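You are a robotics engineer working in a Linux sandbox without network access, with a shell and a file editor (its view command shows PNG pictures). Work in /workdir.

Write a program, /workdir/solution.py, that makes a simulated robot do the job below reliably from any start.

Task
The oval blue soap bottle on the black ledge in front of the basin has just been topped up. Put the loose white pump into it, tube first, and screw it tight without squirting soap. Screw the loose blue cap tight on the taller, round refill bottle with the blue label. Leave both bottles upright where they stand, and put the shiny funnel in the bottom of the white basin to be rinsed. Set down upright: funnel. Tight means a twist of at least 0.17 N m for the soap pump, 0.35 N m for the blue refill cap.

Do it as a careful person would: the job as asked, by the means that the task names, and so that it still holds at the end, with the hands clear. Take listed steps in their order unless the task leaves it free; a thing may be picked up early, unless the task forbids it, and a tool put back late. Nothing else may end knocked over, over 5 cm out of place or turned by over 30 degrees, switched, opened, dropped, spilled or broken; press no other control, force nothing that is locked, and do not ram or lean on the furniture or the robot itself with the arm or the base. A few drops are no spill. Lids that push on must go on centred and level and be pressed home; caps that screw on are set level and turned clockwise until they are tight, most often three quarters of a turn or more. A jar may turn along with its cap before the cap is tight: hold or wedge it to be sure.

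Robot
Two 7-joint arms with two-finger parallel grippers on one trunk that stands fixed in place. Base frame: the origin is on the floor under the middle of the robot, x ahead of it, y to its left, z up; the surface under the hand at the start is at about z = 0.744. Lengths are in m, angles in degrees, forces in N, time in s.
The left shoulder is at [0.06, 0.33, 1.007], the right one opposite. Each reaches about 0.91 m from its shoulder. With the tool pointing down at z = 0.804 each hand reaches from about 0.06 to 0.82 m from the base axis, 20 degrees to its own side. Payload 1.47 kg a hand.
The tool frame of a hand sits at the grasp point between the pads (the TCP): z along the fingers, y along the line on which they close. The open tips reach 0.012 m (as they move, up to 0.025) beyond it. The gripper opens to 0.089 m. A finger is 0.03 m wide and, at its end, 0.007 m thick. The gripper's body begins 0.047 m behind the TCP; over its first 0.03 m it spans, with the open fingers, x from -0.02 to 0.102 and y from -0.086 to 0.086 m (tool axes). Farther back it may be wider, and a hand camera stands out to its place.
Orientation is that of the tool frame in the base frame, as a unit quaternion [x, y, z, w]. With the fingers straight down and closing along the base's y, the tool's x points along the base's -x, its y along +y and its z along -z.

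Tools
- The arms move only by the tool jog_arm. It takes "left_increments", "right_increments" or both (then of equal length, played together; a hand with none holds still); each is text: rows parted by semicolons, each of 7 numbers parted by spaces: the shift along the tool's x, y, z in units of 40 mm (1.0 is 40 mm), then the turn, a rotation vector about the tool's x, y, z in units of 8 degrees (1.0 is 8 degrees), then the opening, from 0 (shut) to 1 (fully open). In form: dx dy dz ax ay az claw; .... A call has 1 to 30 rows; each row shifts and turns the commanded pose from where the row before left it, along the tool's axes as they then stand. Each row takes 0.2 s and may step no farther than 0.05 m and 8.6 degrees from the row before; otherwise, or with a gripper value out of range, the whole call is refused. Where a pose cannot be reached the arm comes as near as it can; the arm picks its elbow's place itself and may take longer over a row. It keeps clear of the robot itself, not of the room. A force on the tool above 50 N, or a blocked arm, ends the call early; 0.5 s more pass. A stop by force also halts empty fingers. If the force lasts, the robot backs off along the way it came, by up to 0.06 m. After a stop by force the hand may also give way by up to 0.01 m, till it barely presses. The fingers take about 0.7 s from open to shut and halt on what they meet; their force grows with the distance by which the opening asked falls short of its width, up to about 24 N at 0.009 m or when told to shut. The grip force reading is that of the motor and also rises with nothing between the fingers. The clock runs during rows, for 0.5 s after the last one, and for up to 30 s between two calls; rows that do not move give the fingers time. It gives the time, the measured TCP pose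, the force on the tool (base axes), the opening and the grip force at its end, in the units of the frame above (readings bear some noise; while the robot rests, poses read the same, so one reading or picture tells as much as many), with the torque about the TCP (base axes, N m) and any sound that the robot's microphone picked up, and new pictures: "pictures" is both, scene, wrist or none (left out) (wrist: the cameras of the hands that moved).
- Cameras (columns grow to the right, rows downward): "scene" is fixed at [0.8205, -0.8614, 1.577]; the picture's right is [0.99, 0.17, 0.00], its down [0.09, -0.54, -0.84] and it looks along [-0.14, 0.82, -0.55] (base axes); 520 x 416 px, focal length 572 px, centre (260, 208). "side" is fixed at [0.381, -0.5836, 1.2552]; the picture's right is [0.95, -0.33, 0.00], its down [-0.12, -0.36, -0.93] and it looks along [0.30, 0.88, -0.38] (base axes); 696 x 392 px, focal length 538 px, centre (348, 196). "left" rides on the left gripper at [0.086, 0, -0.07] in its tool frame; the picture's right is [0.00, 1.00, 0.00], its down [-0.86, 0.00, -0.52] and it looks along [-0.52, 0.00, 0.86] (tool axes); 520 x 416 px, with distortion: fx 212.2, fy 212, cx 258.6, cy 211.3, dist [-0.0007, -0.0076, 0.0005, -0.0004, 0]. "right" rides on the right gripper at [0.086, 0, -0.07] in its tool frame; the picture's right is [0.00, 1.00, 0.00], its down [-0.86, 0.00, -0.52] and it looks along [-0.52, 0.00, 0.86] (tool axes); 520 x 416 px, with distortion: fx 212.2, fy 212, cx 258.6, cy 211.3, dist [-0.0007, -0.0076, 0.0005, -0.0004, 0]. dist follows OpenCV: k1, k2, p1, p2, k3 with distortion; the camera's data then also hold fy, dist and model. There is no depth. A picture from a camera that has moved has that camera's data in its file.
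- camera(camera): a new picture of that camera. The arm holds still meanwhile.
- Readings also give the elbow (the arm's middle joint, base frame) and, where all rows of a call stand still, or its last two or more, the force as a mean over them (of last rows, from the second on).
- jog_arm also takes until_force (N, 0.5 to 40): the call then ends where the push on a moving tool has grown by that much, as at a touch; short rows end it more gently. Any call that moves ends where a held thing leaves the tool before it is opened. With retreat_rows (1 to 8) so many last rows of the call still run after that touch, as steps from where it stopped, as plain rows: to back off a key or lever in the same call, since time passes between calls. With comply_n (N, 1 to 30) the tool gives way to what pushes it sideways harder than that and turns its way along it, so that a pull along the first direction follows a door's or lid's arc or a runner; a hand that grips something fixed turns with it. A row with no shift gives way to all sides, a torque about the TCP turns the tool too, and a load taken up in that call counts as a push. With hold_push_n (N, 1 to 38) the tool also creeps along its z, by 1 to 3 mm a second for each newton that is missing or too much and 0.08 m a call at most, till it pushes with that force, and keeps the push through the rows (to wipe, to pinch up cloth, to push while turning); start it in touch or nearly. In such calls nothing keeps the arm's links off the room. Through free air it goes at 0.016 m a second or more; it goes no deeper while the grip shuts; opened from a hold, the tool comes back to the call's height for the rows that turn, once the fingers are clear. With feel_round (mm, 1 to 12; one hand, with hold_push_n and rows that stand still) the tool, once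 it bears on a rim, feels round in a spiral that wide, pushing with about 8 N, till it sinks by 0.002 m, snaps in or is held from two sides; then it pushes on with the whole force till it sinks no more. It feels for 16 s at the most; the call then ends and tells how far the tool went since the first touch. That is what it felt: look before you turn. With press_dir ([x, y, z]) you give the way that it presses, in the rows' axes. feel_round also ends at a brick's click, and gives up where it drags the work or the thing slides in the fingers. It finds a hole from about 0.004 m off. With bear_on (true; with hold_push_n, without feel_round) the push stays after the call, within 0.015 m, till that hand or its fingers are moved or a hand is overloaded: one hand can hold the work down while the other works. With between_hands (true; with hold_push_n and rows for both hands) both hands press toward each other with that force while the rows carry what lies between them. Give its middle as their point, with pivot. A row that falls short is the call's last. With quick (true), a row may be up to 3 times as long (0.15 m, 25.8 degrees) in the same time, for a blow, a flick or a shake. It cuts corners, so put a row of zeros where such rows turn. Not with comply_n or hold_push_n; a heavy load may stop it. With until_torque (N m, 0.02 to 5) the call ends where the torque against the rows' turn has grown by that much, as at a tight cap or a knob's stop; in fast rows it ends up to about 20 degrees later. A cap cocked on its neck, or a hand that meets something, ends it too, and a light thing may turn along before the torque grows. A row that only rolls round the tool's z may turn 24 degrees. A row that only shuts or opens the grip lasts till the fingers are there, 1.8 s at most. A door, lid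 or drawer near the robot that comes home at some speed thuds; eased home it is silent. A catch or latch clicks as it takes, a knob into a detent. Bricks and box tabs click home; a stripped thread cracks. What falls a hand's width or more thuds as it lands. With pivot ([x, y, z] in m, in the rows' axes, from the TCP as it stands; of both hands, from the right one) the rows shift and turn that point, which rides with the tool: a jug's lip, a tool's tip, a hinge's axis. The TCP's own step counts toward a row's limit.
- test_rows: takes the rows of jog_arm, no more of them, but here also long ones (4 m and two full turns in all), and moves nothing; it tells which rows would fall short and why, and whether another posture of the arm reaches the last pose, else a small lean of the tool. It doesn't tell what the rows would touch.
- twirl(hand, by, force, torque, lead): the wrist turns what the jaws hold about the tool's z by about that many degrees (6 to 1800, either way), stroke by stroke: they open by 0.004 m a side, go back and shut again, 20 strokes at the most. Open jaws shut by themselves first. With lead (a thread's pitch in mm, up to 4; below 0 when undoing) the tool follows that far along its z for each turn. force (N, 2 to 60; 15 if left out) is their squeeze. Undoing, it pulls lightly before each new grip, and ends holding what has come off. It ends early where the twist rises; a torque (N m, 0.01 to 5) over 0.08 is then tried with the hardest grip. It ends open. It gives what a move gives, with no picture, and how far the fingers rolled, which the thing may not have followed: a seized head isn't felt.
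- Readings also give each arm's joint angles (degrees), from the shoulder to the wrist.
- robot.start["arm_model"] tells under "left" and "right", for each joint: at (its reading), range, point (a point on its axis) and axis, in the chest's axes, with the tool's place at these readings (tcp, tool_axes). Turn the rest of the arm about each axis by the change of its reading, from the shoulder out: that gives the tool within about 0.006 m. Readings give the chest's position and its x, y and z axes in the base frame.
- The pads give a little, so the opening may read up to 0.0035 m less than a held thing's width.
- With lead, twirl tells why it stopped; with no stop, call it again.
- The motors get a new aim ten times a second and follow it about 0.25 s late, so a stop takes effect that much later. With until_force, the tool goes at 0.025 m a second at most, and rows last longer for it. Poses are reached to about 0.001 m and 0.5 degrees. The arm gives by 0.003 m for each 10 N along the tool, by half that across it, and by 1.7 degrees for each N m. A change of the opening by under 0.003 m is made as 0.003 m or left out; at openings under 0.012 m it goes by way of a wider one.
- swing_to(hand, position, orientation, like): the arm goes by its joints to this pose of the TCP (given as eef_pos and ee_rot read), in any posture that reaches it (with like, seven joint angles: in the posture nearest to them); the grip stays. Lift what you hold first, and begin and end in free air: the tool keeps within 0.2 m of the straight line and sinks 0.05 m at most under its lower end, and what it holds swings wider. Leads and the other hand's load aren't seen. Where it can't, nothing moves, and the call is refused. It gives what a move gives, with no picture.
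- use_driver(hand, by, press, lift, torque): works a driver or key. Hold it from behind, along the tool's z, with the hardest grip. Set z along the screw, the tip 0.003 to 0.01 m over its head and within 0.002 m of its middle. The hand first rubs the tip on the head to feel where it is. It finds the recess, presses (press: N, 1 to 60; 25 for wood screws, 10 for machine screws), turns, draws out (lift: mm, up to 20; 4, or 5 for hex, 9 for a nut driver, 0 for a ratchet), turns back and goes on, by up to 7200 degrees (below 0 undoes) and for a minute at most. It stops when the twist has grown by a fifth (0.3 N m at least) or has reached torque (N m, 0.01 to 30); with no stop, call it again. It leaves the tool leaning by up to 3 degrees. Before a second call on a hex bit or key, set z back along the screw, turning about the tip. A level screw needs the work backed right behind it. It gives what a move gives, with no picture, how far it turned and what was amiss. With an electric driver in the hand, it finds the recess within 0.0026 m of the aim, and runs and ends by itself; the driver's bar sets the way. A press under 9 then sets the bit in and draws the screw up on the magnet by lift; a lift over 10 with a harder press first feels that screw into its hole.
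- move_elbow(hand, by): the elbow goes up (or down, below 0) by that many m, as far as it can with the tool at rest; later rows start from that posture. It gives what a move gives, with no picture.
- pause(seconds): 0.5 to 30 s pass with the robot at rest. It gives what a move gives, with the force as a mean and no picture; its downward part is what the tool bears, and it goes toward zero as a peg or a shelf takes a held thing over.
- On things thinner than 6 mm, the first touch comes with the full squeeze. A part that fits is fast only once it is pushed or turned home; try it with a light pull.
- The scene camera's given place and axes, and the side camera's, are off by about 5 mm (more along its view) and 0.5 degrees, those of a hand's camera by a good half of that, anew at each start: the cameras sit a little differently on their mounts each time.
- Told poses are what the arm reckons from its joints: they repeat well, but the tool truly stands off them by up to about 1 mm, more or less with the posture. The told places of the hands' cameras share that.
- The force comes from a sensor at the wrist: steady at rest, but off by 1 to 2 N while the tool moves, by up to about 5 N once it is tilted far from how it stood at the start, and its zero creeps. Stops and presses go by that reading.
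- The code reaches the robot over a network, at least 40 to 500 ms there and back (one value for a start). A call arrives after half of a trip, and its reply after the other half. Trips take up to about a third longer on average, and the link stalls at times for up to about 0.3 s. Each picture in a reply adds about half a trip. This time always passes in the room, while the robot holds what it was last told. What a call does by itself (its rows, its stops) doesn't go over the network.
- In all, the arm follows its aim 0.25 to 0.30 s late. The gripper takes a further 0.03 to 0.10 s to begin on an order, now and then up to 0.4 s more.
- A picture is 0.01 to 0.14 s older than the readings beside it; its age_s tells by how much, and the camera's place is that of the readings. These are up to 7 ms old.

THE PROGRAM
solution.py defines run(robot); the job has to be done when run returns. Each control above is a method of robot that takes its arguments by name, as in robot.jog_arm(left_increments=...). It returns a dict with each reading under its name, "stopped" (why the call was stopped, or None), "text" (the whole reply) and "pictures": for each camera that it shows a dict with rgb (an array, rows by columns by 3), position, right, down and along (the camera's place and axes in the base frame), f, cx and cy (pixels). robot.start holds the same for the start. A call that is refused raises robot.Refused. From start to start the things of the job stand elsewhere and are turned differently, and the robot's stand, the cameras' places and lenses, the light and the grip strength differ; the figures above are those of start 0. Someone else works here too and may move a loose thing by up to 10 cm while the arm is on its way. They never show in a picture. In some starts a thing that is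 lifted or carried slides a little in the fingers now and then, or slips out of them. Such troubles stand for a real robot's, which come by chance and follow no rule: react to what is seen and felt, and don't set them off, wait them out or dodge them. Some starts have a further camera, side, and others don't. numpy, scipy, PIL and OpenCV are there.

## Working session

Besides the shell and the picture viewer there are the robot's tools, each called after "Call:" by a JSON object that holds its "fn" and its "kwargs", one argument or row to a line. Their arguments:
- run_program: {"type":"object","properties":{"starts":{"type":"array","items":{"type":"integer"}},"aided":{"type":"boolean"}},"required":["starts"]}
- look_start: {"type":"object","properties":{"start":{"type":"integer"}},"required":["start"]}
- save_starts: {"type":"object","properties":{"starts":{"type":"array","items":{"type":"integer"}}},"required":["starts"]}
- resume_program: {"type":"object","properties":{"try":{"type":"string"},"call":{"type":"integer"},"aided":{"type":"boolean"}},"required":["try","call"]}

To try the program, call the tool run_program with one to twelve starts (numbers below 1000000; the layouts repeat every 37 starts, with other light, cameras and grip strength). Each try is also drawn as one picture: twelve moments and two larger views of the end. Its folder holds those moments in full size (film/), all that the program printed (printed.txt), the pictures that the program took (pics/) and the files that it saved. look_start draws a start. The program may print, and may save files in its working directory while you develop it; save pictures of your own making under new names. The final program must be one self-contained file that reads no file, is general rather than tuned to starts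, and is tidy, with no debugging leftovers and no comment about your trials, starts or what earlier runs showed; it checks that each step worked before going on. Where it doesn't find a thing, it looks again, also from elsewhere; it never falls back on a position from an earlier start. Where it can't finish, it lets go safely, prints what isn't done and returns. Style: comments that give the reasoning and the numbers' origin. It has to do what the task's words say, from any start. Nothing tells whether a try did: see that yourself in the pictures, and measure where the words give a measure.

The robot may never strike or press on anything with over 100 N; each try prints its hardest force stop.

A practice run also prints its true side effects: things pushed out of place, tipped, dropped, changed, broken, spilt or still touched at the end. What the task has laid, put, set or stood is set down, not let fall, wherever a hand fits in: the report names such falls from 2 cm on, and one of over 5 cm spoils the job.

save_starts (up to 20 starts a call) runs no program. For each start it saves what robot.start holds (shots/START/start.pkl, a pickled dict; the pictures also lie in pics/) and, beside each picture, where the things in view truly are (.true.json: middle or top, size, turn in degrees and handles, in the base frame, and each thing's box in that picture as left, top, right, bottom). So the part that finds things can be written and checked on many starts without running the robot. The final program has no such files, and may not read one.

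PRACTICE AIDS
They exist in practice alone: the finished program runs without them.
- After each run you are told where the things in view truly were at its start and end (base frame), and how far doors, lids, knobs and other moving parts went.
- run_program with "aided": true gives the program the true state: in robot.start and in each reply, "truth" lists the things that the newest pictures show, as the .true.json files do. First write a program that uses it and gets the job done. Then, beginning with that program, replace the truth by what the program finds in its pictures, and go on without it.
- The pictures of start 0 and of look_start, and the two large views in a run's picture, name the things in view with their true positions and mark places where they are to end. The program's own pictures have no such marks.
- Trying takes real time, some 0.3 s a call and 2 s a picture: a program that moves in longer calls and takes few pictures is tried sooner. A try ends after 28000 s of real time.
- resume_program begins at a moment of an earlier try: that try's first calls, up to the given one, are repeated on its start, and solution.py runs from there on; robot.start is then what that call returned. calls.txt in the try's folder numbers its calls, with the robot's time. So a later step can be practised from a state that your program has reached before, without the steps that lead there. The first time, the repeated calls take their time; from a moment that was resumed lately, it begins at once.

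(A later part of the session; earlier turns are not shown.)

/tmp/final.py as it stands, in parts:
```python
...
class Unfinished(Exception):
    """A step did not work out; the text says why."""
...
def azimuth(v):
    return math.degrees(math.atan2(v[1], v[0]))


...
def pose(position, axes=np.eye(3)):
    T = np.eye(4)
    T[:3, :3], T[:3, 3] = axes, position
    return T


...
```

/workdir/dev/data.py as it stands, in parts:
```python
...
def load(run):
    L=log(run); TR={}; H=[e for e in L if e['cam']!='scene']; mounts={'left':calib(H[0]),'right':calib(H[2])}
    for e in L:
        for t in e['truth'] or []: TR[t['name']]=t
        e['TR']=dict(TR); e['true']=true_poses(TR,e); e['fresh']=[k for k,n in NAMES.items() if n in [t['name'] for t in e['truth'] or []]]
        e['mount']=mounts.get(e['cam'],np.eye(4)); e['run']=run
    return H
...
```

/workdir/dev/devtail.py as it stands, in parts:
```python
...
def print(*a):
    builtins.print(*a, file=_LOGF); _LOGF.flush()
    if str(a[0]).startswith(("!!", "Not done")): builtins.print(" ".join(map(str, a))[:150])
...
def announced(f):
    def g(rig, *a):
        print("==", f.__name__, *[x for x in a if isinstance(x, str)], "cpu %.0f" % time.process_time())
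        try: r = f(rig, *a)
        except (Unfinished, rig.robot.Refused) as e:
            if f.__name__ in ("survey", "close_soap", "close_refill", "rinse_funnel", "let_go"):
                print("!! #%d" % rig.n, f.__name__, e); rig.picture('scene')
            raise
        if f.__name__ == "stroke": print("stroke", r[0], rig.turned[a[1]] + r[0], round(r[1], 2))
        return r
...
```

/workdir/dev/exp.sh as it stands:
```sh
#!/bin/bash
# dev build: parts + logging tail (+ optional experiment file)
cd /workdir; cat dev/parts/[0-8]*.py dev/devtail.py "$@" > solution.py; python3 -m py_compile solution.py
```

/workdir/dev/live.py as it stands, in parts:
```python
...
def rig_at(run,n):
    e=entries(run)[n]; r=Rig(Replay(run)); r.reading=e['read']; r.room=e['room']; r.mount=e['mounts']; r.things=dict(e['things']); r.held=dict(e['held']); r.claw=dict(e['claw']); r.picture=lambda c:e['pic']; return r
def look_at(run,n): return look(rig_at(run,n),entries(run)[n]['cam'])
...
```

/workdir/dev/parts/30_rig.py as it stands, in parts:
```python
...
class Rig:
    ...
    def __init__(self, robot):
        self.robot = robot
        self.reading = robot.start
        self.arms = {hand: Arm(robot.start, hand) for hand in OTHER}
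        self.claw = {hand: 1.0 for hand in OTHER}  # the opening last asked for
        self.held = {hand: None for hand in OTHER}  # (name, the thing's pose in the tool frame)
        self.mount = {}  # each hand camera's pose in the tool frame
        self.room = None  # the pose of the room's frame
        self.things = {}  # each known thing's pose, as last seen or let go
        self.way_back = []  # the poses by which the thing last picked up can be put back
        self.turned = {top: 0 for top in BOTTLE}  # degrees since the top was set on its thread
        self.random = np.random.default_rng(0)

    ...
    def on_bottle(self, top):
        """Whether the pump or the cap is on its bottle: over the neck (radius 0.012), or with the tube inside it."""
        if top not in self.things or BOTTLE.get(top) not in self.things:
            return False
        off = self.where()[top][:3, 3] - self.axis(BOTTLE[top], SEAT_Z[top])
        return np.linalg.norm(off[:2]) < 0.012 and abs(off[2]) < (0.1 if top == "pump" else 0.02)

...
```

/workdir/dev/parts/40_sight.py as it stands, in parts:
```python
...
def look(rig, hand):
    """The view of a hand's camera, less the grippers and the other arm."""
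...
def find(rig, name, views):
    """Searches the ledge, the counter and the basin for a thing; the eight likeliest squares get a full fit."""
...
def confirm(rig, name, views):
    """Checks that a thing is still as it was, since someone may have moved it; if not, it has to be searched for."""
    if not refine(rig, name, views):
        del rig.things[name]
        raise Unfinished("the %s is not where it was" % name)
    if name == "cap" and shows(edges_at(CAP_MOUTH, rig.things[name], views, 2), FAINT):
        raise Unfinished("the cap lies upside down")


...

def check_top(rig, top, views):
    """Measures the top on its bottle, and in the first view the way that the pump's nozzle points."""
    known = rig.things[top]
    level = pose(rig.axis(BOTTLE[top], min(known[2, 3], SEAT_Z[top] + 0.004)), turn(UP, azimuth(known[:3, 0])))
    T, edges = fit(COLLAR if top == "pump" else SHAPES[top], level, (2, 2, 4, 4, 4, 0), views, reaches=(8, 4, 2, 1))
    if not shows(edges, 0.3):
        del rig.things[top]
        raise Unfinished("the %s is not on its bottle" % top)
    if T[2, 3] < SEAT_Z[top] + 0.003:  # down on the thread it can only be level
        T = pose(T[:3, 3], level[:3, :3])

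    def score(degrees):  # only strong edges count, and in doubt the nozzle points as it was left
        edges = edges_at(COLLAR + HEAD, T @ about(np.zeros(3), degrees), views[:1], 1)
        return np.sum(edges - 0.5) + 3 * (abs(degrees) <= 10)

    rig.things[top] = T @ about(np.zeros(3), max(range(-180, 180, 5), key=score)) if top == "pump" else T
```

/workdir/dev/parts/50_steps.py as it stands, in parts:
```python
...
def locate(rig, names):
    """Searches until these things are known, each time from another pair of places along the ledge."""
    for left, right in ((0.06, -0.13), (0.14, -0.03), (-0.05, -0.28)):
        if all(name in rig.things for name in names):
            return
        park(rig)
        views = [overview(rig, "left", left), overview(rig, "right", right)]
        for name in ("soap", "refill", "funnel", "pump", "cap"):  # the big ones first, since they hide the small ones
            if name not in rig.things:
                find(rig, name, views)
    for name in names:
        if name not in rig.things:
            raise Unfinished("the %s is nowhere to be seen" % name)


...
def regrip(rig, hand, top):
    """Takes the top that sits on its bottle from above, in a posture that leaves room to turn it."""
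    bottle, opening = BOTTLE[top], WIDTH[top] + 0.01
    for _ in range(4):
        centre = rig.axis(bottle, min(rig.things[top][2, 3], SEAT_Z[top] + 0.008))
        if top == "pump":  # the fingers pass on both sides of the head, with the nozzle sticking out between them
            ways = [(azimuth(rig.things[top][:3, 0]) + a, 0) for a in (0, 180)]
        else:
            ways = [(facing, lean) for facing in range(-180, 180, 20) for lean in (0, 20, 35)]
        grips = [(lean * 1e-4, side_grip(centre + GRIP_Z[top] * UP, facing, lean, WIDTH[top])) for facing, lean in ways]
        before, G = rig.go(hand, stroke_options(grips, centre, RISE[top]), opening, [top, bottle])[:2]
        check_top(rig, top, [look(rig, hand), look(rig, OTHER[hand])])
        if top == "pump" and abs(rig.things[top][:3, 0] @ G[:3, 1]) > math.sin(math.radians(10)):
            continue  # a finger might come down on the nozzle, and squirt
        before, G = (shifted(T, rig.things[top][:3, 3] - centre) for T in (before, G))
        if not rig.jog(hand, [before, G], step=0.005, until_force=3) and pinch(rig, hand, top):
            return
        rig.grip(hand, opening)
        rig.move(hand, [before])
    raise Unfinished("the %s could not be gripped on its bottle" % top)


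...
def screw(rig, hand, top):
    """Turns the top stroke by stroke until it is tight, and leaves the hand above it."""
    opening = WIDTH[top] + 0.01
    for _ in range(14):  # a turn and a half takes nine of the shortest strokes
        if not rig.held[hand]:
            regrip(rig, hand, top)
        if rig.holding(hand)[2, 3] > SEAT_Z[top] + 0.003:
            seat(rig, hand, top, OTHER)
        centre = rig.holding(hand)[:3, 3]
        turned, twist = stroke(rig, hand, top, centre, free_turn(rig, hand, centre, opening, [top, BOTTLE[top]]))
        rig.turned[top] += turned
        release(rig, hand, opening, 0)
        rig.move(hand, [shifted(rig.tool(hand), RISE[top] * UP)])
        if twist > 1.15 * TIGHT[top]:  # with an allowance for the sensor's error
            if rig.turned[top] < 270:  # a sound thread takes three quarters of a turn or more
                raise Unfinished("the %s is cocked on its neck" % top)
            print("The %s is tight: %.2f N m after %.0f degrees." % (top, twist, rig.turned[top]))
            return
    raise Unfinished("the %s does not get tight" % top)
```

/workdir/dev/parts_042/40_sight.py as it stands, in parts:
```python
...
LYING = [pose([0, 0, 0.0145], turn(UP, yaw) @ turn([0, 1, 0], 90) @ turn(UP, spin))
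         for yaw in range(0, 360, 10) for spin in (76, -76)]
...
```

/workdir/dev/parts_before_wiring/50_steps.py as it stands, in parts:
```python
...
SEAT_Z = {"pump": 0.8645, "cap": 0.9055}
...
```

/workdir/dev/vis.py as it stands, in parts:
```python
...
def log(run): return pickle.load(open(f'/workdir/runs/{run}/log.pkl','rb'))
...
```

Call:
{"fn": "resume_program", "kwargs": {
  "try": "046_start186",
  "call": 55,
  "aided": true
}}

```text
start 186: the program ran to its end; ended at 106 s after 1 calls; force stops 0; side effects: soap bottle/cap is still touched; picture: runs/049_start186/film.png
truly, at the start (base frame, m): blue soap bottle middle [0.566, 0.207, 0.805], turned -96.0 degrees; soap refill bottle middle [0.569, 0.032, 0.83], turned -165.0 degrees; funnel middle [0.593, 0.433, 0.783], turned 72.0 degrees; basin top [0.816, 0.22, 0.78], turned -90.0 degrees; soap pump head middle [0.554, 0.089, 0.755], slid to -0.0 (shut 0.0, open 0.011); blue refill cap middle [0.55, 0.29, 0.753], turned -90.0 degrees; soap pump middle [0.588, 0.165, 0.758], turned -19.0 degrees
truly, at the end (base frame, m): blue soap bottle middle [0.57, 0.208, 0.806], turned -96.0 degrees; soap refill bottle middle [0.569, 0.032, 0.83], turned -165.0 degrees; funnel middle [0.593, 0.433, 0.783], turned 72.0 degrees; basin top [0.816, 0.22, 0.78], turned -90.0 degrees; soap pump middle [0.57, 0.208, 0.818], turned -5.0 degrees; soap pump head middle [0.566, 0.198, 0.9], slid to -0.0 (shut 0.0, open 0.011); blue refill cap middle [0.55, 0.29, 0.753], turned -90.0 degrees; tap knob middle [0.919, 0.216, 1.034], turned to 0.0 degrees (shut 0.0, open 90.0)
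truly, parts that move: soap pump head slides from 0 (shut) to 11 (open) mm: -0 at the start, -0 to -0 on the way, -0 at the end; spare pump head slides from 0 (shut) to 11 (open) mm: -0 at the start, -0 to -0 on the way, -0 at the end; tap knob turns from 0 (shut) to 90 (open) degrees: 0 at the start, 0 to 0 on the way, 0 at the end
[('blue soap bottle', [0.57, 0.208, 0.806], 2)]
```

Call:
{"fn": "resume_program", "kwargs": {
  "try": "046_start186",
  "call": 56,
  "aided": true
}}

```text
start 186: the program ran to its end; ended at 107 s after 1 calls; force stops 0; side effects: none; picture: runs/050_start186/film.png
truly, at the start (base frame, m): blue soap bottle middle [0.566, 0.207, 0.805], turned -96.0 degrees; soap refill bottle middle [0.569, 0.032, 0.83], turned -165.0 degrees; funnel middle [0.593, 0.433, 0.783], turned 72.0 degrees; basin top [0.816, 0.22, 0.78], turned -90.0 degrees; soap pump head middle [0.554, 0.089, 0.755], slid to -0.0 (shut 0.0, open 0.011); blue refill cap middle [0.55, 0.29, 0.753], turned -90.0 degrees; soap pump middle [0.588, 0.165, 0.758], turned -19.0 degrees
truly, at the end (base frame, m): blue soap bottle middle [0.573, 0.208, 0.805], turned -96.0 degrees; soap refill bottle middle [0.569, 0.032, 0.83], turned -165.0 degrees; funnel middle [0.593, 0.433, 0.783], turned 72.0 degrees; basin top [0.816, 0.22, 0.78], turned -90.0 degrees; soap pump middle [0.573, 0.208, 0.817], turned -5.0 degrees; soap pump head middle [0.572, 0.2, 0.899], slid to -0.0 (shut 0.0, open 0.011); blue refill cap middle [0.55, 0.29, 0.753], turned -90.0 degrees; tap knob middle [0.919, 0.216, 1.034], turned to 0.0 degrees (shut 0.0, open 90.0)
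truly, parts that move: soap pump head slides from 0 (shut) to 11 (open) mm: -0 at the start, -0 to -0 on the way, -0 at the end; tap knob turns from 0 (shut) to 90 (open) degrees: 0 at the start, 0 to 0 on the way, 0 at the end
[('blue soap bottle', [0.573, 0.208, 0.805], 0)]
```

View /tmp/m.png

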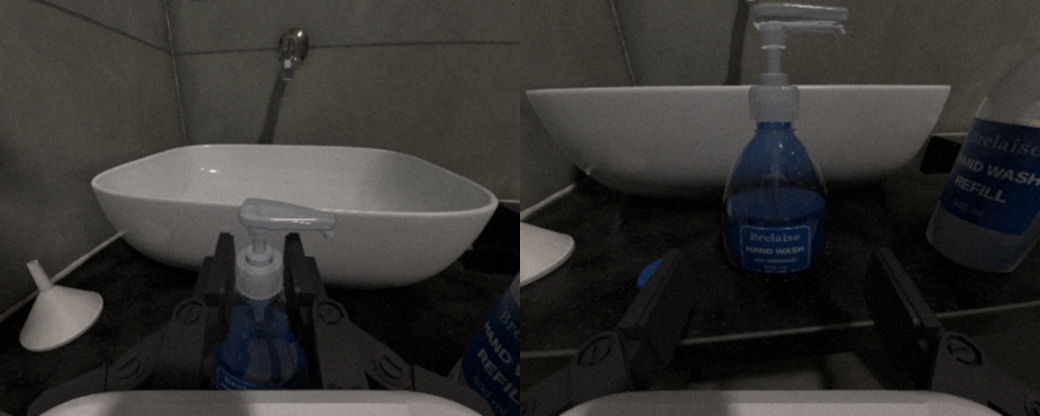

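```bash
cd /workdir
python3 - <<'E'
import sys
sys.path.insert(0,'dev'); from rep import rep
rep('40_sight.py' if 'def check_top' in open('dev/parts/40_sight.py').read() else '35_view.py','''    """Measures the top on its bottle, and in the first view the way that the pump's nozzle points."""
    known = rig.things[top]
''','''    """Whether the top is seen on its bottle. Measures it there, and in the first view the way that a nozzle points."""
    known = rig.things.pop(top, pose(SEAT_Z[top] * UP))
''')
rep('40_sight.py','''    if not shows(edges, 0.3):
        del rig.things[top]
        raise Unfinished("the %s is not on its bottle" % top)
''','''    if not shows(edges, 0.3):
        return False
''')
rep('40_sight.py','''if top == "pump" else T
''','''if top == "pump" else T
    return True
''')
rep('40_sight.py','''        del rig.things[name]
        raise Unfinished("the %s is not where it was" % name)
''','''        for gone in [name] + [top for top in BOTTLE if BOTTLE[top] == name and rig.on_bottle(top)]:
            del rig.things[gone]
        raise Unfinished("the %s is not where it was" % name)
''')
rep('50_steps.py','''        check_top(rig, top, [look(rig, hand), look(rig, OTHER[hand])])
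''','''        if not check_top(rig, top, [look(rig, hand), look(rig, OTHER[hand])]):
            raise Unfinished("the %s is not on its bottle" % top)
''')
rep('50_steps.py','''                find(rig, name, views)
''','''                find(rig, name, views)
            if name not in rig.things and BOTTLE.get(name) in rig.things:
                check_top(rig, name, views)  # a top that lies nowhere may be on its bottle already
''')
E
cat > /tmp/ob.py <<'E'
exec(open('/workdir/dev/live.py').read())
import re
LAST=[]
_s=shows
def shows(e,l):
    LAST.append('%.2f/%d'%(e.mean() if len(e) else 0,len(e))); return _s(e,l)
for d in sorted(glob.glob('/workdir/runs/04[1256]_*')):
    run=d.split('/')[-1]; L=open(d+'/log.txt').read().split('\n'); snaps=[]; sets=[]
    for i,l in enumerate(L):
        m=re.match(r'#(\d+) snap',l)
        if m: snaps.append(int(m[1]))
        if l.startswith('   find funnel'): sets.append(snaps[-2:])
    if len(sets)<2: continue
    out=run
    for ns in (sets[0],sets[-1]):
        views=[look_at(run,n) for n in ns]; r=rig_at(run,ns[1]); known=dict(r.things); r.things={k:v for k,v in known.items() if k=='funnel'}
        out+=' |'
        for b in ('soap','refill'):
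            LAST.clear(); find(r,b,views); out+=' %s %s'%(b,max(LAST,key=lambda x:(float(x.split('/')[0])-.2)*int(x.split('/')[1]))) + ('' if b in r.things else ' NOTFOUND')
        for t in BOTTLE:
            if BOTTLE[t] in r.things:
                if ns is not sets[0]:
                    find(r,t,views)
                    if t in r.things: out+=' FALSE-LYING'
                LAST.clear(); ok=check_top(r,t,views); out+=' %s %s'%(t,LAST[0])
                if ok and t=='pump' and t in known: out+=' daz %.0f'%((azimuth(r.things[t][:3,0])-azimuth(known[t][:3,0])+180)%360-180)
    print(out,flush=True)
E
python3 /tmp/ob.py | cut -c1-200
```

```text
041_start91 | soap 0.45/253 refill 0.50/240 pump 0.37/86 cap 0.18/58 | soap 0.37/253 refill 0.49/239 pump 0.52/98 daz -3 cap 0.72/59
042_start119 | soap 0.41/252 refill 0.54/265 pump 0.34/84 cap 0.19/112 | soap 0.36/257 refill 0.50/232 pump 0.48/97 daz 6 cap 0.68/54
042_start121 | soap 0.47/250 refill 0.58/242 pump 0.33/85 cap 0.15/72 | soap 0.40/250 refill 0.52/217 pump 0.52/98 daz -4 cap 0.74/55
045_start150 | soap 0.45/250 refill 0.56/259 pump 0.32/85 cap 0.21/110 | soap 0.38/252 refill 0.47/260 pump 0.47/91 daz 1 cap 0.67/113
046_start164 | soap 0.43/253 refill 0.57/240 pump 0.33/84 cap 0.15/65 | soap 0.39/253 refill 0.52/241 pump 0.51/96 daz 3 cap 0.70/63
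046_start186 | soap 0.44/253 refill 0.60/256 pump 0.34/86 cap 0.21/114 | soap 0.40/250 refill 0.51/255 pump 0.51/98 daz -3 cap 0.71/116
```

```bash
cd /workdir; python3 - <<'E'
import sys
sys.path.insert(0,'dev'); from rep import rep
rep('50_steps.py','''            if name not in rig.things and BOTTLE.get(name) in rig.things:
                check_top(rig, name, views)  # a top that lies nowhere may be on its bottle already
''','''            if name not in rig.things and name in rig.turned and BOTTLE[name] in rig.things:
                check_top(rig, name, views)  # a top that lies nowhere may still be on its thread
''')
rep('30_rig.py','''        self.turned = {top: 0 for top in BOTTLE}  # degrees since the top was set on its thread
''','''        self.turned = {}  # for each top that has been set on its thread, the degrees turned since
''')
rep('50_steps.py','''        rig.turned[top] += turned
''','''        rig.turned[top] = rig.turned.get(top, 0) + turned
''')
s=open('dev/devtail.py').read()
s=s.replace('rig.turned[a[1]] + r[0]','rig.turned.get(a[1], 0) + r[0]')
open('dev/devtail.py','w').write(s)
E
cat > dev/blind.py <<'E'


# ---- dev: some looks fail on purpose
_refine, _check_top = refine, check_top
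COUNT = {}
def plan(rig):
    k = int(abs(rig.robot.start["left_eef_pos"][0]) * 1e4) % 2
    return [{("soap", 1), ("cap", 1), ("refill", 1)}, {("soap", 2), ("pump", 2), ("funnel", 1)}][PLAN if PLAN is not None else k]
PLAN = None
def blind(rig, name):
    COUNT[name] = COUNT.get(name, 0) + 1
    return (name, COUNT[name]) in plan(rig)
def refine(rig, name, views):
    top = {"soap": "pump", "refill": "cap"}.get(name)
    armed = (top in rig.turned) if top else (name == "funnel" and rig.things[name][2, 3] > 0.77)
    if armed and blind(rig, name): return False
    return _refine(rig, name, views)
def check_top(rig, top, views):
    if top in rig.things and blind(rig, top):
        del rig.things[top]; return False
    return _check_top(rig, top, views)
E
dev/exp.sh dev/blind.py; python3 - <<'E'
import pickle
for n in range(188,196):
    s=pickle.load(open(f'/workdir/shots/{n}/start.pkl','rb')); print(n,int(abs(s["left_eef_pos"][0])*1e4)%2)
E
```

```text
188 1
189 0
190 1
191 1
192 1
193 0
194 0
195 1
```

Call:
{"fn": "run_program", "kwargs": {
  "starts": [188,189,190,193],
  "aided": true
}}

```text
start 188: the program ran to its end; ended at 540 s after 281 calls; force stops 0; side effects: none; picture: runs/051_start188/film.png
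truly, at the start (base frame, m): blue soap bottle middle [0.566, 0.257, 0.805], turned -96.0 degrees; soap refill bottle middle [0.59, 0.013, 0.83], turned 55.0 degrees; funnel middle [0.612, 0.474, 0.783], turned -117.0 degrees; basin top [0.816, 0.27, 0.78], turned -90.0 degrees; soap pump head middle [0.554, 0.139, 0.755], slid to -0.0 (shut 0.0, open 0.011); soap pump middle [0.588, 0.215, 0.758], turned -19.0 degrees; spare pump head middle [0.571, -0.351, 0.895], slid to -0.0 (shut 0.0, open 0.011); blue refill cap middle [0.55, 0.34, 0.753], turned -90.0 degrees; spare pump middle [0.58, -0.35, 0.813], turned -82.0 degrees
truly, at the end (base frame, m): blue soap bottle middle [0.568, 0.255, 0.805], turned -95.0 degrees; soap refill bottle middle [0.59, 0.013, 0.83], turned 56.0 degrees; funnel middle [0.783, 0.341, 0.821], turned -170.0 degrees; basin top [0.816, 0.27, 0.78], turned -90.0 degrees; spare pump head middle [0.571, -0.351, 0.895], slid to -0.0 (shut 0.0, open 0.011); soap pump head middle [0.563, 0.262, 0.895], slid to -0.0 (shut 0.0, open 0.011); soap pump middle [0.568, 0.255, 0.813], turned -148.0 degrees
truly, parts that move: soap pump head slides from 0 (shut) to 11 (open) mm: -0 at the start, -0 to -0 on the way, -0 at the end; spare pump head slides from 0 (shut) to 11 (open) mm: -0 at the start, -0 to -0 on the way, -0 at the end; tap knob turns from 0 (shut) to 90 (open) degrees: 0 at the start, 0 to 0 on the way, 0 at the end
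!! #78 close_soap the pump is not on its bottle
!! #100 close_soap the soap is not where it was
!! #240 rinse_funnel the funnel is not where it was

start 189: the program ran to its end; ended at 657 s after 357 calls; force stops 0; side effects: none; picture: runs/051_start189/film.png
truly, at the start (base frame, m): blue soap bottle middle [0.516, 0.207, 0.805], turned -96.0 degrees; soap refill bottle middle [0.524, -0.01, 0.83], turned 169.0 degrees; funnel middle [0.519, 0.434, 0.783], turned 41.0 degrees; basin top [0.766, 0.22, 0.78], turned -90.0 degrees; soap pump head middle [0.504, 0.089, 0.755], slid to -0.0 (shut 0.0, open 0.011); blue refill cap middle [0.5, 0.29, 0.753], turned -90.0 degrees; soap pump middle [0.538, 0.165, 0.758], turned -19.0 degrees; spare pump head middle [0.521, -0.401, 0.895], slid to -0.0 (shut 0.0, open 0.011); spare pump middle [0.53, -0.4, 0.813], turned -82.0 degrees
truly, at the end (base frame, m): blue soap bottle middle [0.517, 0.206, 0.805], turned -95.0 degrees; soap refill bottle middle [0.525, -0.01, 0.83], turned 165.0 degrees; funnel middle [0.745, 0.287, 0.82], turned -94.0 degrees; basin top [0.766, 0.22, 0.78], turned -90.0 degrees; spare pump head middle [0.521, -0.401, 0.895], slid to -0.0 (shut 0.0, open 0.011); soap pump head middle [0.515, 0.215, 0.895], slid to -0.0 (shut 0.0, open 0.011); spare pump middle [0.53, -0.4, 0.813], turned -82.0 degrees; soap pump middle [0.517, 0.206, 0.813], turned -167.0 degrees; blue refill cap middle [0.525, -0.01, 0.91], turned -127.0 degrees; clear spare bottle middle [0.53, -0.4, 0.805], turned -82.0 degrees
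truly, parts that move: soap pump head slides from 0 (shut) to 11 (open) mm: -0 at the start, -0 to -0 on the way, -0 at the end; spare pump head slides from 0 (shut) to 11 (open) mm: -0 at the start, -0 to -0 on the way, -0 at the end; tap knob turns from 0 (shut) to 90 (open) degrees: 0 at the start, 0 to 0 on the way, 0 at the end
!! #69 close_soap the soap is not where it was
!! #189 close_refill the cap is not on its bottle
!! #220 close_refill the refill is not where it was
!! #256 close_refill the cap is not where it was

start 190: the program ran to its end; ended at 578 s after 288 calls; force stops 0; side effects: none; picture: runs/051_start190/film.png
truly, at the start (base frame, m): blue soap bottle middle [0.616, 0.207, 0.805], turned -96.0 degrees; soap refill bottle middle [0.622, -0.024, 0.83], turned -129.0 degrees; funnel middle [0.678, 0.414, 0.783], turned 106.0 degrees; basin top [0.866, 0.22, 0.78], turned -90.0 degrees; blue refill cap middle [0.6, 0.29, 0.753], turned -90.0 degrees; soap pump head middle [0.604, 0.089, 0.755], slid to -0.0 (shut 0.0, open 0.011); soap pump middle [0.638, 0.165, 0.758], turned -19.0 degrees
truly, at the end (base frame, m): blue soap bottle middle [0.62, 0.206, 0.805], turned -96.0 degrees; soap refill bottle middle [0.621, -0.022, 0.83], turned -130.0 degrees; funnel middle [0.851, 0.299, 0.82], turned 64.0 degrees; basin top [0.866, 0.22, 0.78], turned -90.0 degrees; soap pump head middle [0.617, 0.214, 0.895], slid to -0.0 (shut 0.0, open 0.011)
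truly, parts that move: soap pump head slides from 0 (shut) to 11 (open) mm: -0 at the start, -0 to -0 on the way, -0 at the end; spare pump head slides from 0 (shut) to 11 (open) mm: -0 at the start, -0 to -0 on the way, -0 at the end; tap knob turns from 0 (shut) to 90 (open) degrees: 0 at the start, 0 to 0 on the way, 0 at the end
!! #82 close_soap the pump is not on its bottle
!! #105 close_soap the soap is not where it was
!! #244 rinse_funnel the funnel is not where it was

start 193: the program ran to its end; ended at 739 s after 473 calls; force stops 0; side effects: funnel tipped; funnel on the floor; picture: runs/051_start193/film.png
truly, at the start (base frame, m): blue soap bottle middle [0.516, 0.207, 0.805], turned -96.0 degrees; soap refill bottle middle [0.536, 0.019, 0.83], turned -118.0 degrees; funnel middle [0.55, 0.382, 0.783], turned 91.0 degrees; basin top [0.766, 0.22, 0.78], turned -90.0 degrees; blue refill cap middle [0.5, 0.29, 0.753], turned -90.0 degrees; soap pump head middle [0.504, 0.089, 0.755], slid to -0.0 (shut 0.0, open 0.011); soap pump middle [0.538, 0.165, 0.758], turned -19.0 degrees; spare pump head middle [0.521, -0.401, 0.895], slid to -0.0 (shut 0.0, open 0.011)
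truly, at the end (base frame, m): blue soap bottle middle [0.517, 0.208, 0.805], turned -98.0 degrees; soap refill bottle middle [0.536, 0.02, 0.83], turned -119.0 degrees; funnel middle [0.222, 0.341, 0.015], turned -171.0 degrees; basin top [0.766, 0.22, 0.78], turned -90.0 degrees; spare pump head middle [0.521, -0.401, 0.895], slid to -0.0 (shut 0.0, open 0.011); soap pump head middle [0.516, 0.217, 0.895], slid to -0.0 (shut 0.0, open 0.011); spare pump middle [0.53, -0.4, 0.813], turned -82.0 degrees; soap pump middle [0.517, 0.208, 0.813], turned -170.0 degrees; clear spare bottle middle [0.53, -0.4, 0.805], turned -82.0 degrees; blue refill cap middle [0.536, 0.02, 0.91], turned -128.0 degrees
truly, parts that move: soap pump head slides from 0 (shut) to 11 (open) mm: -0 at the start, -0 to -0 on the way, -0 at the end; spare pump head slides from 0 (shut) to 11 (open) mm: -0 at the start, -0 to -0 on the way, -0 at the end; tap knob turns from 0 (shut) to 90 (open) degrees: 0 at the start, 0 to 0 on the way, 0 at the end
!! #72 close_soap the soap is not where it was
!! #186 close_refill the cap is not on its bottle
!! #218 close_refill the refill is not where it was
!! #291 rinse_funnel the funnel slipped out of the fingers
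!! #329 rinse_funnel the funnel slipped out of the fingers
!! #377 rinse_funnel the funnel is nowhere to be seen
!! #424 rinse_funnel the funnel is nowhere to be seen
!! #470 rinse_funnel the funnel is nowhere to be seen
Not done: putting the funnel into the basin, since the funnel is nowhere to be seen.
```

```bash
cd /workdir; sed -n '/== rinse_funnel/,/^#332 /p' runs/051_start193/log.txt | cut -c1-260 | sed 's/ q \[[^]]*\]//' | grep -v "swing_to.*w 0.0[2-9]"
```

```text
== rinse_funnel cpu 47
== take left funnel cpu 49
#281 474.4 jog_arm left  [0.5346, 0.0198, 0.9574]  F [0.2, 0.0, -0.3] M [-0.01, 0.02, 0.0] w 0.0236 0.0  
#285 479.7 jog_arm left  [0.5289, 0.3644, 0.8807]  F [0.5, 0.0, -0.4] M [0.02, 0.08, 0.0] w 0.0236 0.1  
#286 snap left 
   refine funnel 0.66/104 [0.5488 0.3753 0.744 ] az 0 tilt 0.0 d [-0.  -1.5  0. ] ERR [-1.3 -0.2 -0. ] tilt 0 
#287 482.3 jog_arm left {'until_force': 5} [0.5407, 0.371, 0.8414]  F [0.1, -0.1, -0.7] M [0.03, 0.01, 0.0] w 0.0236 0.0  
#288 snap left 
   refine funnel 0.65/99 [0.5492 0.3755 0.744 ] az 0 tilt 0.0 d [0.4 0.2 0. ] ERR [-0.9  0.  -0. ] tilt 0 
#289 483.8 jog_arm left {'until_force': 5} [0.5477, 0.3741, 0.8247]  F [0.2, -0.5, -0.4] M [0.07, 0.03, 0.02] w 0.0236 0.1  
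#290 484.8 jog_arm left  [0.5471, 0.3742, 0.8247]  F [0.1, 0.0, -0.6] M [0.02, 0.01, -0.01] w 0.0109 27.7  
#291 jog_arm left right_grip_force: 0.0
right_joint angles: [55.3, 37.7, -36.9, 144.4, 147.3, 99.1, -159.9]
right_elbow: [0.207, -0.1731, 1.2129]
left joints allow a turn about the tool's z of: [210.0, -190.0]
chest position: [0.0001, -0.0002, 1.0072]
chest axes: [[1.0, 0.0, 0.0], [0.0, 1.0, 0.0], [0.0, 0.0, 1.0]]
stopped in row 9 (left hand): the held thing left the tool; the commanded pose is now the measured one
!! #291 rinse_funnel the funnel slipped out of the fingers
#292 snap scene 
== let_go cpu 50
#293 488.2 jog_arm left  [0.5467, 0.3739, 0.8745]  F [-0.1, 0.1, -0.4] M [-0.01, 0.0, -0.02] w 0.0399 0.1  
#294 489.4 jog_arm left  [0.5287, 0.3638, 0.9307]  F [0.1, 0.0, -0.4] M [0.01, 0.02, -0.01] w 0.0399 0.0  
== rinse_funnel cpu 50
#295 491.4 jog_arm left  [0.5284, 0.3633, 0.9699]  F [0.4, 0.0, -0.6] M [0.02, 0.06, 0.0] w 0.0399 0.1  
#298 498.3 jog_arm right  [0.4973, -0.0453, 0.9686]  F [-0.8, 0.4, -0.4] M [0.0, 0.04, -0.15] w 0.0887 0.1  
#307 512.6 jog_arm left  [0.4047, 0.2793, 1.0199]  F [0.0, 0.2, -0.3] M [0.02, 0.01, -0.05] w 0.0399 0.0  
#308 snap left 
#316 525.4 jog_arm right  [0.406, 0.0883, 1.0201]  F [-0.7, 0.3, -0.4] M [-0.03, -0.09, -0.04] w 0.0887 0.1  
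#317 snap right 
   find funnel 0.71/142 0.71/141 0.34/170 0.34/170 0.25/161 0.34/170 0.34/170 0.25/164 [0.5518 0.381  0.744 ] az 0 tilt 0.0  ERR [-2.1  2.5 -0. ] tilt 0 
== take left funnel cpu 54
#318 529.6 jog_arm left  [0.3493, 0.2723, 1.2278]  F [-0.2, 0.3, -0.4] M [-0.05, -0.02, -0.01] w 0.024 0.1  
#322 536.1 jog_arm left  [0.5175, 0.3612, 0.874]  F [-0.1, 0.0, -0.4] M [0.03, 0.01, -0.03] w 0.024 0.0  
#323 snap left 
   refine funnel 0.66/86 [0.553  0.3782 0.744 ] az 0 tilt 0.0 d [ 1.2 -2.8  0. ] ERR [-0.8 -0.3 -0. ] tilt 0 
#324 538.7 jog_arm left {'until_force': 5} [0.5395, 0.37, 0.8404]  F [-0.5, 0.1, -0.2] M [0.0, -0.02, -0.05] w 0.024 0.0  
#325 snap left 
   refine funnel 0.64/76 [0.553  0.3777 0.744 ] az 0 tilt 0.0 d [-0.1 -0.5  0. ] ERR [-0.9 -0.8 -0. ] tilt 0 
#326 540.2 jog_arm left {'until_force': 5} [0.5475, 0.3754, 0.8248]  F [-0.1, 0.1, -0.1] M [0.01, 0.04, -0.03] w 0.024 0.1  
#327 541.2 jog_arm left  [0.5486, 0.3759, 0.8248]  F [0.1, -0.2, 0.1] M [0.03, 0.04, -0.02] w 0.0109 28.0  
#328 545.6 jog_arm left  [0.5475, 0.375, 0.9843]  F [0.0, -0.2, -0.6] M [0.05, 0.03, -0.02] w 0.0109 27.7  
#329 swing_to left [-0.14, -0.09, -0.11]
right_gripper_width: 0.0887
right_grip_force: 0.0
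right_joint angles: [17.2, -0.4, 44.3, 118.3, -46.1, 50.6, 88.2]
right_elbow: [0.083, -0.284, 1.3]
chest position: [0.001, 0.0002, 1.0071]
chest axes: [[1.0, -0.0004, -0.0007], [0.0004, 1.0, 0.0], [0.0007, 0.0, 1.0]]
heard: thud, thud
stopped (left hand): the held thing left the tool; the commanded pose is now the measured one
!! #329 rinse_funnel the funnel slipped out of the fingers
#330 snap scene 
== let_go cpu 55
#331 548.6 jog_arm left  [0.576, 0.3236, 1.0158]  F [-0.1, 0.2, -0.2] M [0.0, 0.02, -0.05] w 0.0399 0.1  ['heard: thud']
#332 549.6 jog_arm left  [0.5426, 0.3138, 1.0641]  F [0.1, 0.1, -0.6] M [0.03, 0.02, -0.03] w 0.0399 0.1  
== rinse_funnel cpu 55
#341 563.4 jog_arm left  [0.4048, 0.2783, 1.02]  F [0.2, -0.2, 0.0] M [0.08, 0.04, -0.01] w 0.0399 0.0  
#342 snap left 
#350 575.9 jog_arm right  [0.4054, 0.0884, 1.0203]  F [-0.7, 0.3, -0.4] M [-0.05, -0.09, -0.03] w 0.0887 0.1  
#351 snap right 
   find funnel 0.32/169 0.32/169 0.24/164 0.32/169 0.32/169 0.26/161 0.29/87 0.24/115    
#357 585.4 jog_arm left  [0.4053, 0.3589, 1.0704]  F [0.0, 0.3, -0.5] M [0.0, 0.05, -0.04] w 0.0399 0.1  
#358 snap left 
#364 595.2 jog_arm right  [0.4045, 0.189, 1.02]  F [-0.5, 0.3, -0.5] M [-0.04, -0.09, -0.02] w 0.0887 0.1  
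#365 snap right 
   find funnel 0.35/164 0.35/164 0.35/164 0.35/164 0.24/146 0.26/92 0.26/92 0.26/92    
#370 602.9 jog_arm left  [0.4049, 0.1684, 1.0207]  F [0.2, 0.0, -0.6] M [0.05, 0.03, -0.03] w 0.0399 0.0  
#371 snap left 
#376 609.7 jog_arm right  [0.4052, -0.0617, 1.02]  F [-0.7, 0.1, -0.4] M [-0.03, -0.09, -0.01] w 0.0887 0.1  
#377 snap right 
   find funnel 0.31/177 0.31/177 0.22/170 0.21/114 0.31/177 0.31/177 0.21/123 0.40/15    
!! #377 rinse_funnel the funnel is nowhere to be seen
#378 snap scene 
== let_go cpu 58
== rinse_funnel cpu 58
#385 620.6 jog_arm left  [0.4052, 0.2794, 1.0197]  F [0.1, 0.1, 0.0] M [0.04, 0.05, -0.04] w 0.0399 0.0  
#386 snap left 
#394 632.2 jog_arm right  [0.4049, 0.0889, 1.0196]  F [-0.6, 0.2, -0.3] M [-0.03, -0.08, -0.01] w 0.0887 0.0  
#395 snap right 
   find funnel 0.33/170 0.33/170 0.33/170 0.33/170 0.25/161 0.25/164 0.28/89 0.24/113    
#402 643.6 jog_arm left  [0.4048, 0.3585, 1.02]  F [0.2, -0.2, -0.3] M [0.05, 0.06, -0.01] w 0.0399 0.1  
#403 snap left 
#411 656.2 jog_arm right  [0.4045, 0.188, 1.0203]  F [-0.8, 0.0, -0.5] M [0.0, -0.12, 0.0] w 0.0887 0.1  
#412 snap right 
   find funnel 0.32/175 0.32/175 0.32/175 0.32/175 0.23/116 0.23/116 0.24/165 0.20/129    
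#417 665.4 jog_arm left  [0.4046, 0.1684, 1.0197]  F [-0.4, 0.1, 0.1] M [0.0, 0.03, -0.05] w 0.0399 0.1  
#418 snap left 
#423 672.7 jog_arm right  [0.4057, -0.062, 1.0206]  F [-0.6, -0.1, -0.5] M [0.02, -0.1, 0.01] w 0.0887 0.1  
#424 snap right 
   find funnel 0.30/176 0.31/176 0.22/169 0.30/176 0.21/114 0.30/176 0.29/73 0.21/120    
!! #424 rinse_funnel the funnel is nowhere to be seen
#425 snap scene 
== let_go cpu 60
== rinse_funnel cpu 60
#430 680.4 jog_arm left  [0.4049, 0.2796, 1.0206]  F [-0.5, 0.2, -0.9] M [0.04, -0.02, -0.06] w 0.0399 0.1  
#431 snap left 
#436 688.1 jog_arm right  [0.4053, 0.088, 1.0201]  F [-0.9, 0.1, -0.6] M [-0.01, -0.15, -0.02] w 0.0887 0.1  
#437 snap right 
   find funnel 0.32/179 0.32/179 0.25/156 0.24/170 0.32/179 0.32/179 0.24/170 0.32/62    
#449 709.9 jog_arm left  [0.4052, 0.3589, 1.0208]  F [-0.7, -0.1, -0.8] M [0.05, -0.06, -0.06] w 0.0399 0.1  
#450 snap left 
#457 720.6 jog_arm right  [0.4049, 0.189, 1.0207]  F [-1.0, 0.1, -0.5] M [-0.02, -0.15, -0.02] w 0.0887 0.0  
#458 snap right 
   find funnel 0.33/178 0.33/178 0.33/178 0.33/178 0.28/93 0.28/93 0.24/170 0.28/93    
#463 728.4 jog_arm left  [0.4051, 0.1684, 1.0199]  F [-0.3, 0.0, -0.6] M [0.04, -0.02, -0.03] w 0.0399 0.0  
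#464 snap left 
#469 735.3 jog_arm right  [0.406, -0.0614, 1.0197]  F [-0.8, 0.3, -0.6] M [-0.03, -0.13, -0.03] w 0.0887 0.1  
#470 snap right 
   find funnel 0.31/177 0.31/177 0.21/170 0.31/177 0.20/113 0.31/177 0.20/124 0.32/9    
!! #470 rinse_funnel the funnel is nowhere to be seen
#471 snap scene 
Not done: putting the funnel into the basin, since the funnel is nowhere to be seen.
== let_go cpu 62
cpu 62.354160966
```

```bash
cd /workdir; sed -n '/^!! #220/,/^#275 /p' runs/051_start189/log.txt | cut -c1-200 | grep -v "^#"
```

```text
!! #220 close_refill the refill is not where it was
== let_go cpu 36
== close_refill cpu 36
   find refill 0.45/254 0.45/254 0.45/255 0.22/200 0.19/165 0.21/292 0.25/172 0.27/127 [ 0.5293 -0.0128  0.744 ] az 0 tilt 0.0  ERR [ 5.3 -2.8  0. ] tilt 0 
== hold right cap cpu 37
   refine refill 0.39/301 [ 0.5242 -0.0101  0.744 ] az 0 tilt 0.0 d [-5.1  2.7  0. ] ERR [ 0.2 -0.1  0. ] tilt 0 
== take left cap cpu 38
   refine cap 0.12/69 [ 0.5968 -0.0962  0.744 ] az 0 tilt 0.0 d [0. 0. 0.] ERR [  72.8  -87.2 -159. ] tilt 0 
!! #256 close_refill the cap is not where it was
== let_go cpu 39
== close_refill cpu 39
```

```bash
cd /workdir; python3 - <<'E'
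import glob,re,numpy as np
n=0
for d in sorted(glob.glob('runs/0*')):
    k=int(d[5:8])
    if k not in (27,28,34,35,41,42,45,46,51): continue
    t=open(d+'/log.txt').read(); n+=1; out=[]
    for m in re.finditer(r'check_held (\w+) .*? d \[([-\d. ]+)\]',t):
        v=np.array(m[2].split(),float)
        if abs(v[2])>2.8 or np.linalg.norm(v)>5: out.append('%s %s'%(m[1],v))
    if out or 'slipped' in t: print(d[5:],'; '.join(out),'SLIP' if 'slipped' in t else '')
print(n)
E
grep -n "check_held" runs/051_start193/log.txt | cut -c1-150
```

```text
027_start3 cap [-1.  -1.8  3.3]; funnel [-0.7 -0.2 -5.7] 
027_start5 funnel [-0.3  1.1 -3.6] 
028_start41 cap [-4.4  4.   8.2]; funnel [ 0.3 -0.2 -3.8] 
028_start43 funnel [ 0.5  0.3 -5.2] 
028_start49 cap [-3.1 -0.5  3.2] 
028_start50 funnel [-0.8  0.4 -4.1] 
034_start43 pump [-0.9  0.  -2.9] 
034_start49 funnel [-0.8  0.1 -3. ] 
034_start53 pump [-5.1 -1.2 -8.8]; pump [-6.4 -0.4  2.3]; cap [-0.8  1.1  3.5]; funnel [ 0.2 -0.4 -3.2] 
035_start78 funnel [-0.3  0.1 -8.7] 
035_start80 pump [ 3.7  0.6 -3.8] 
041_start85 funnel [ 0.5 -0.4 -3.4] 
041_start87 cap [-2.6  0.7  4.5]; funnel [-0.4 -1.2 -5.7] 
041_start88 cap [-0.4 -0.   3.3] 
042_start114 funnel [ 0.4  1.2 -4.8] 
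042_start123 cap [-5.2  1.8  6.8]; funnel [ 0.8 -0.2 -9.7] 
045_start149 funnel [ 0.3  0.2 -4.8] 
046_start164 cap [-3.2  4.1  8.1] 
046_start166 funnel [  0.4   1.3 -12. ] 
046_start167 pump [-3.8 -0.6 -2.9]; cap [-4.   0.9  6.4] 
046_start186 pump [ 2.1 -0.  -6. ]; funnel [-1.3  0.4 -6. ] 
051_start188 cap [-2.6  1.8  3.4] 
051_start189 cap [1.7 0.5 4.1] 
051_start193 cap [-0.8 -0.6  5.2] SLIP
88
69:   check_held pump 0.58/237 [0.5164 0.208  0.9881] az -88 tilt 0.8 d [ 0.6 -0.  -2.2] ERR [ 1.4  0.  -0.4] tilt 1 
73:   check_held pump 0.59/235 [0.5165 0.2002 0.9839] az -88 tilt 0.4 d [-0.  -0.   0.1] ERR [ 1.   0.7 -0.6] tilt 1 
77:   check_held pump 0.58/228 [0.5155 0.2014 0.9578] az -87 tilt 0.7 d [-0.8 -0.1  0.5] ERR [0.5 0.9 0.3] tilt 1 
81:   check_held pump 0.54/198 [0.5165 0.2071 0.9207] az -88 tilt 0.5 d [-0.1  0.1 -0.1] ERR [-0.   0.1  0.2] tilt 1 
86:   check_held pump 0.54/173 [0.5166 0.2068 0.8864] az -87 tilt 0.9 d [ 0.8  0.1 -0.5] ERR [ 0.6  0.3 -0.1] tilt 1 
89:   check_held pump 0.53/169 [0.5163 0.2076 0.8795] az -86 tilt 0.6 d [-0.1  0.1  0.2] ERR [ 0.3  0.6 -1. ] tilt 1 
95:   check_held pump 0.50/171 [0.5164 0.2073 0.8636] az -86 tilt 0.7 d [ 0.5 -0.  -0.6] ERR [ 0.4  1.3 -0.9] tilt 0 
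230:   check_held cap 0.54/132 0.54/129 [0.5347 0.0182 0.9302] az 45 tilt 1.2 d [-0.8 -0.6  5.2] ERR [1.7 0.2 0.2] tilt 2 
234:   check_held cap 0.51/149 [0.5337 0.019  0.9198] az 45 tilt 0.7 d [-2.  -0.  -0.8] ERR [-0.3  1.  -0.2] tilt 2 
239:   check_held cap 0.57/207 [0.5358 0.0199 0.9049] az 45 tilt 1.8 d [-0.3  0.4 -0.1] ERR [-1.2  0.9 -0.1] tilt 0 
```

```bash
cd /workdir; python3 - <<'E'
import pickle,cv2,numpy as np
L=pickle.load(open('/workdir/runs/051_start193/log.pkl','rb'))
ims=[e['pic']['rgb'][:,:,::-1] for e in L if e['n'] in (288,292,325,330)]
cv2.imwrite('/tmp/m.png',np.vstack([np.hstack(ims[:2]),np.hstack(ims[2:])]))
E
```

```text
(no output)
```

View /tmp/m.png

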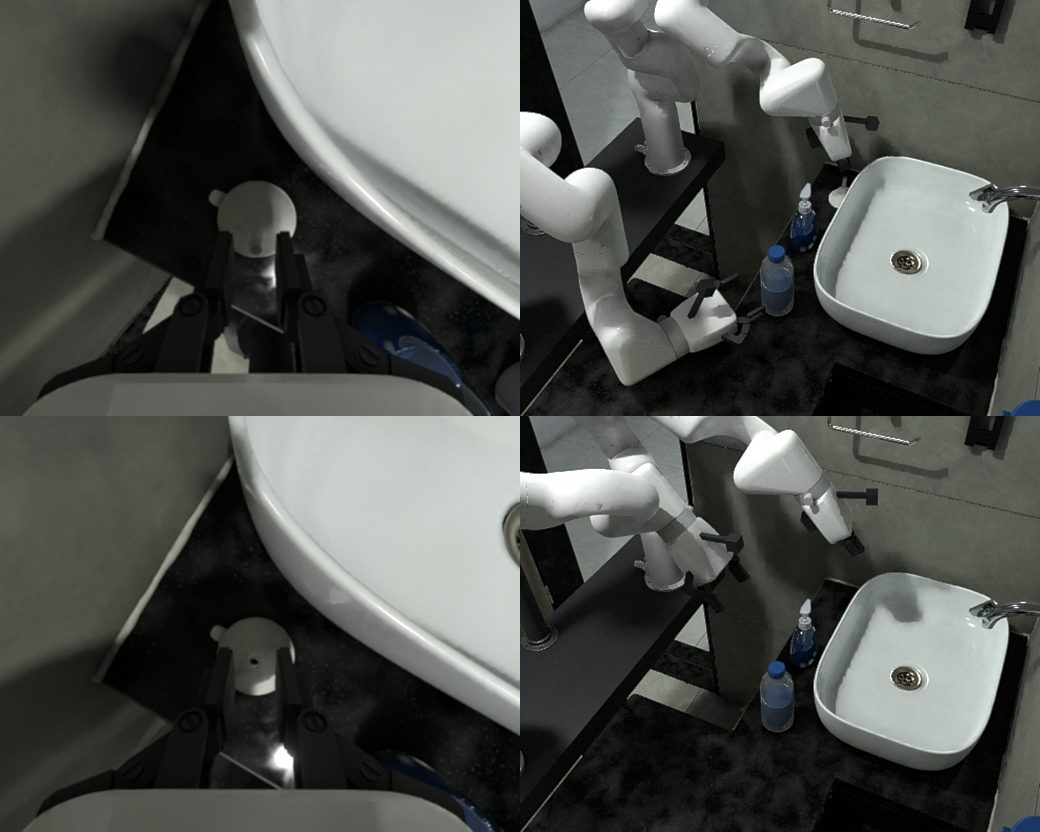

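```bash
cd /workdir; python3 - <<'E'
import sys
sys.path.insert(0,'dev'); from rep import rep
rep('50_steps.py','''            if name not in rig.things:
                find(rig, name, views)
            if name not in rig.things and name in rig.turned and BOTTLE[name] in rig.things:
                check_top(rig, name, views)  # a top that lies nowhere may still be on its thread
''','''            if name not in rig.things and name in rig.turned and BOTTLE[name] in rig.things:
                check_top(rig, name, views)  # a top that was set on its thread is most likely still there
            if name not in rig.things:
                find(rig, name, views)
''')
E
dev/exp.sh
```

```text
(no output)
```

Call:
{"fn": "run_program", "kwargs": {
  "starts": [193],
  "aided": true
}}

```text
start 193: the program ran to its end; ended at 376 s after 217 calls; force stops 0; side effects: none; picture: runs/052_start193/film.png
truly, at the start (base frame, m): blue soap bottle middle [0.516, 0.207, 0.805], turned -96.0 degrees; soap refill bottle middle [0.536, 0.019, 0.83], turned -118.0 degrees; funnel middle [0.55, 0.382, 0.783], turned 91.0 degrees; basin top [0.766, 0.22, 0.78], turned -90.0 degrees; blue refill cap middle [0.5, 0.29, 0.753], turned -90.0 degrees; soap pump head middle [0.504, 0.089, 0.755], slid to -0.0 (shut 0.0, open 0.011); soap pump middle [0.538, 0.165, 0.758], turned -19.0 degrees; spare pump head middle [0.521, -0.401, 0.895], slid to -0.0 (shut 0.0, open 0.011)
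truly, at the end (base frame, m): blue soap bottle middle [0.514, 0.209, 0.805], turned -96.0 degrees; soap refill bottle middle [0.536, 0.019, 0.83], turned -119.0 degrees; funnel middle [0.74, 0.148, 0.82], turned 30.0 degrees; basin top [0.766, 0.22, 0.78], turned -90.0 degrees; spare pump head middle [0.521, -0.401, 0.895], slid to -0.0 (shut 0.0, open 0.011); soap pump head middle [0.513, 0.217, 0.895], slid to -0.0 (shut 0.0, open 0.011); spare pump middle [0.53, -0.4, 0.813], turned -82.0 degrees; soap pump middle [0.514, 0.209, 0.813], turned -175.0 degrees; clear spare bottle middle [0.53, -0.4, 0.805], turned -82.0 degrees; blue refill cap middle [0.536, 0.019, 0.91], turned -149.0 degrees
truly, parts that move: soap pump head slides from 0 (shut) to 11 (open) mm: -0 at the start, -0 to -0 on the way, -0 at the end; spare pump head slides from 0 (shut) to 11 (open) mm: -0 at the start, -0 to -0 on the way, -0 at the end; tap knob turns from 0 (shut) to 90 (open) degrees: 0 at the start, 0 to 0 on the way, 0 at the end
```

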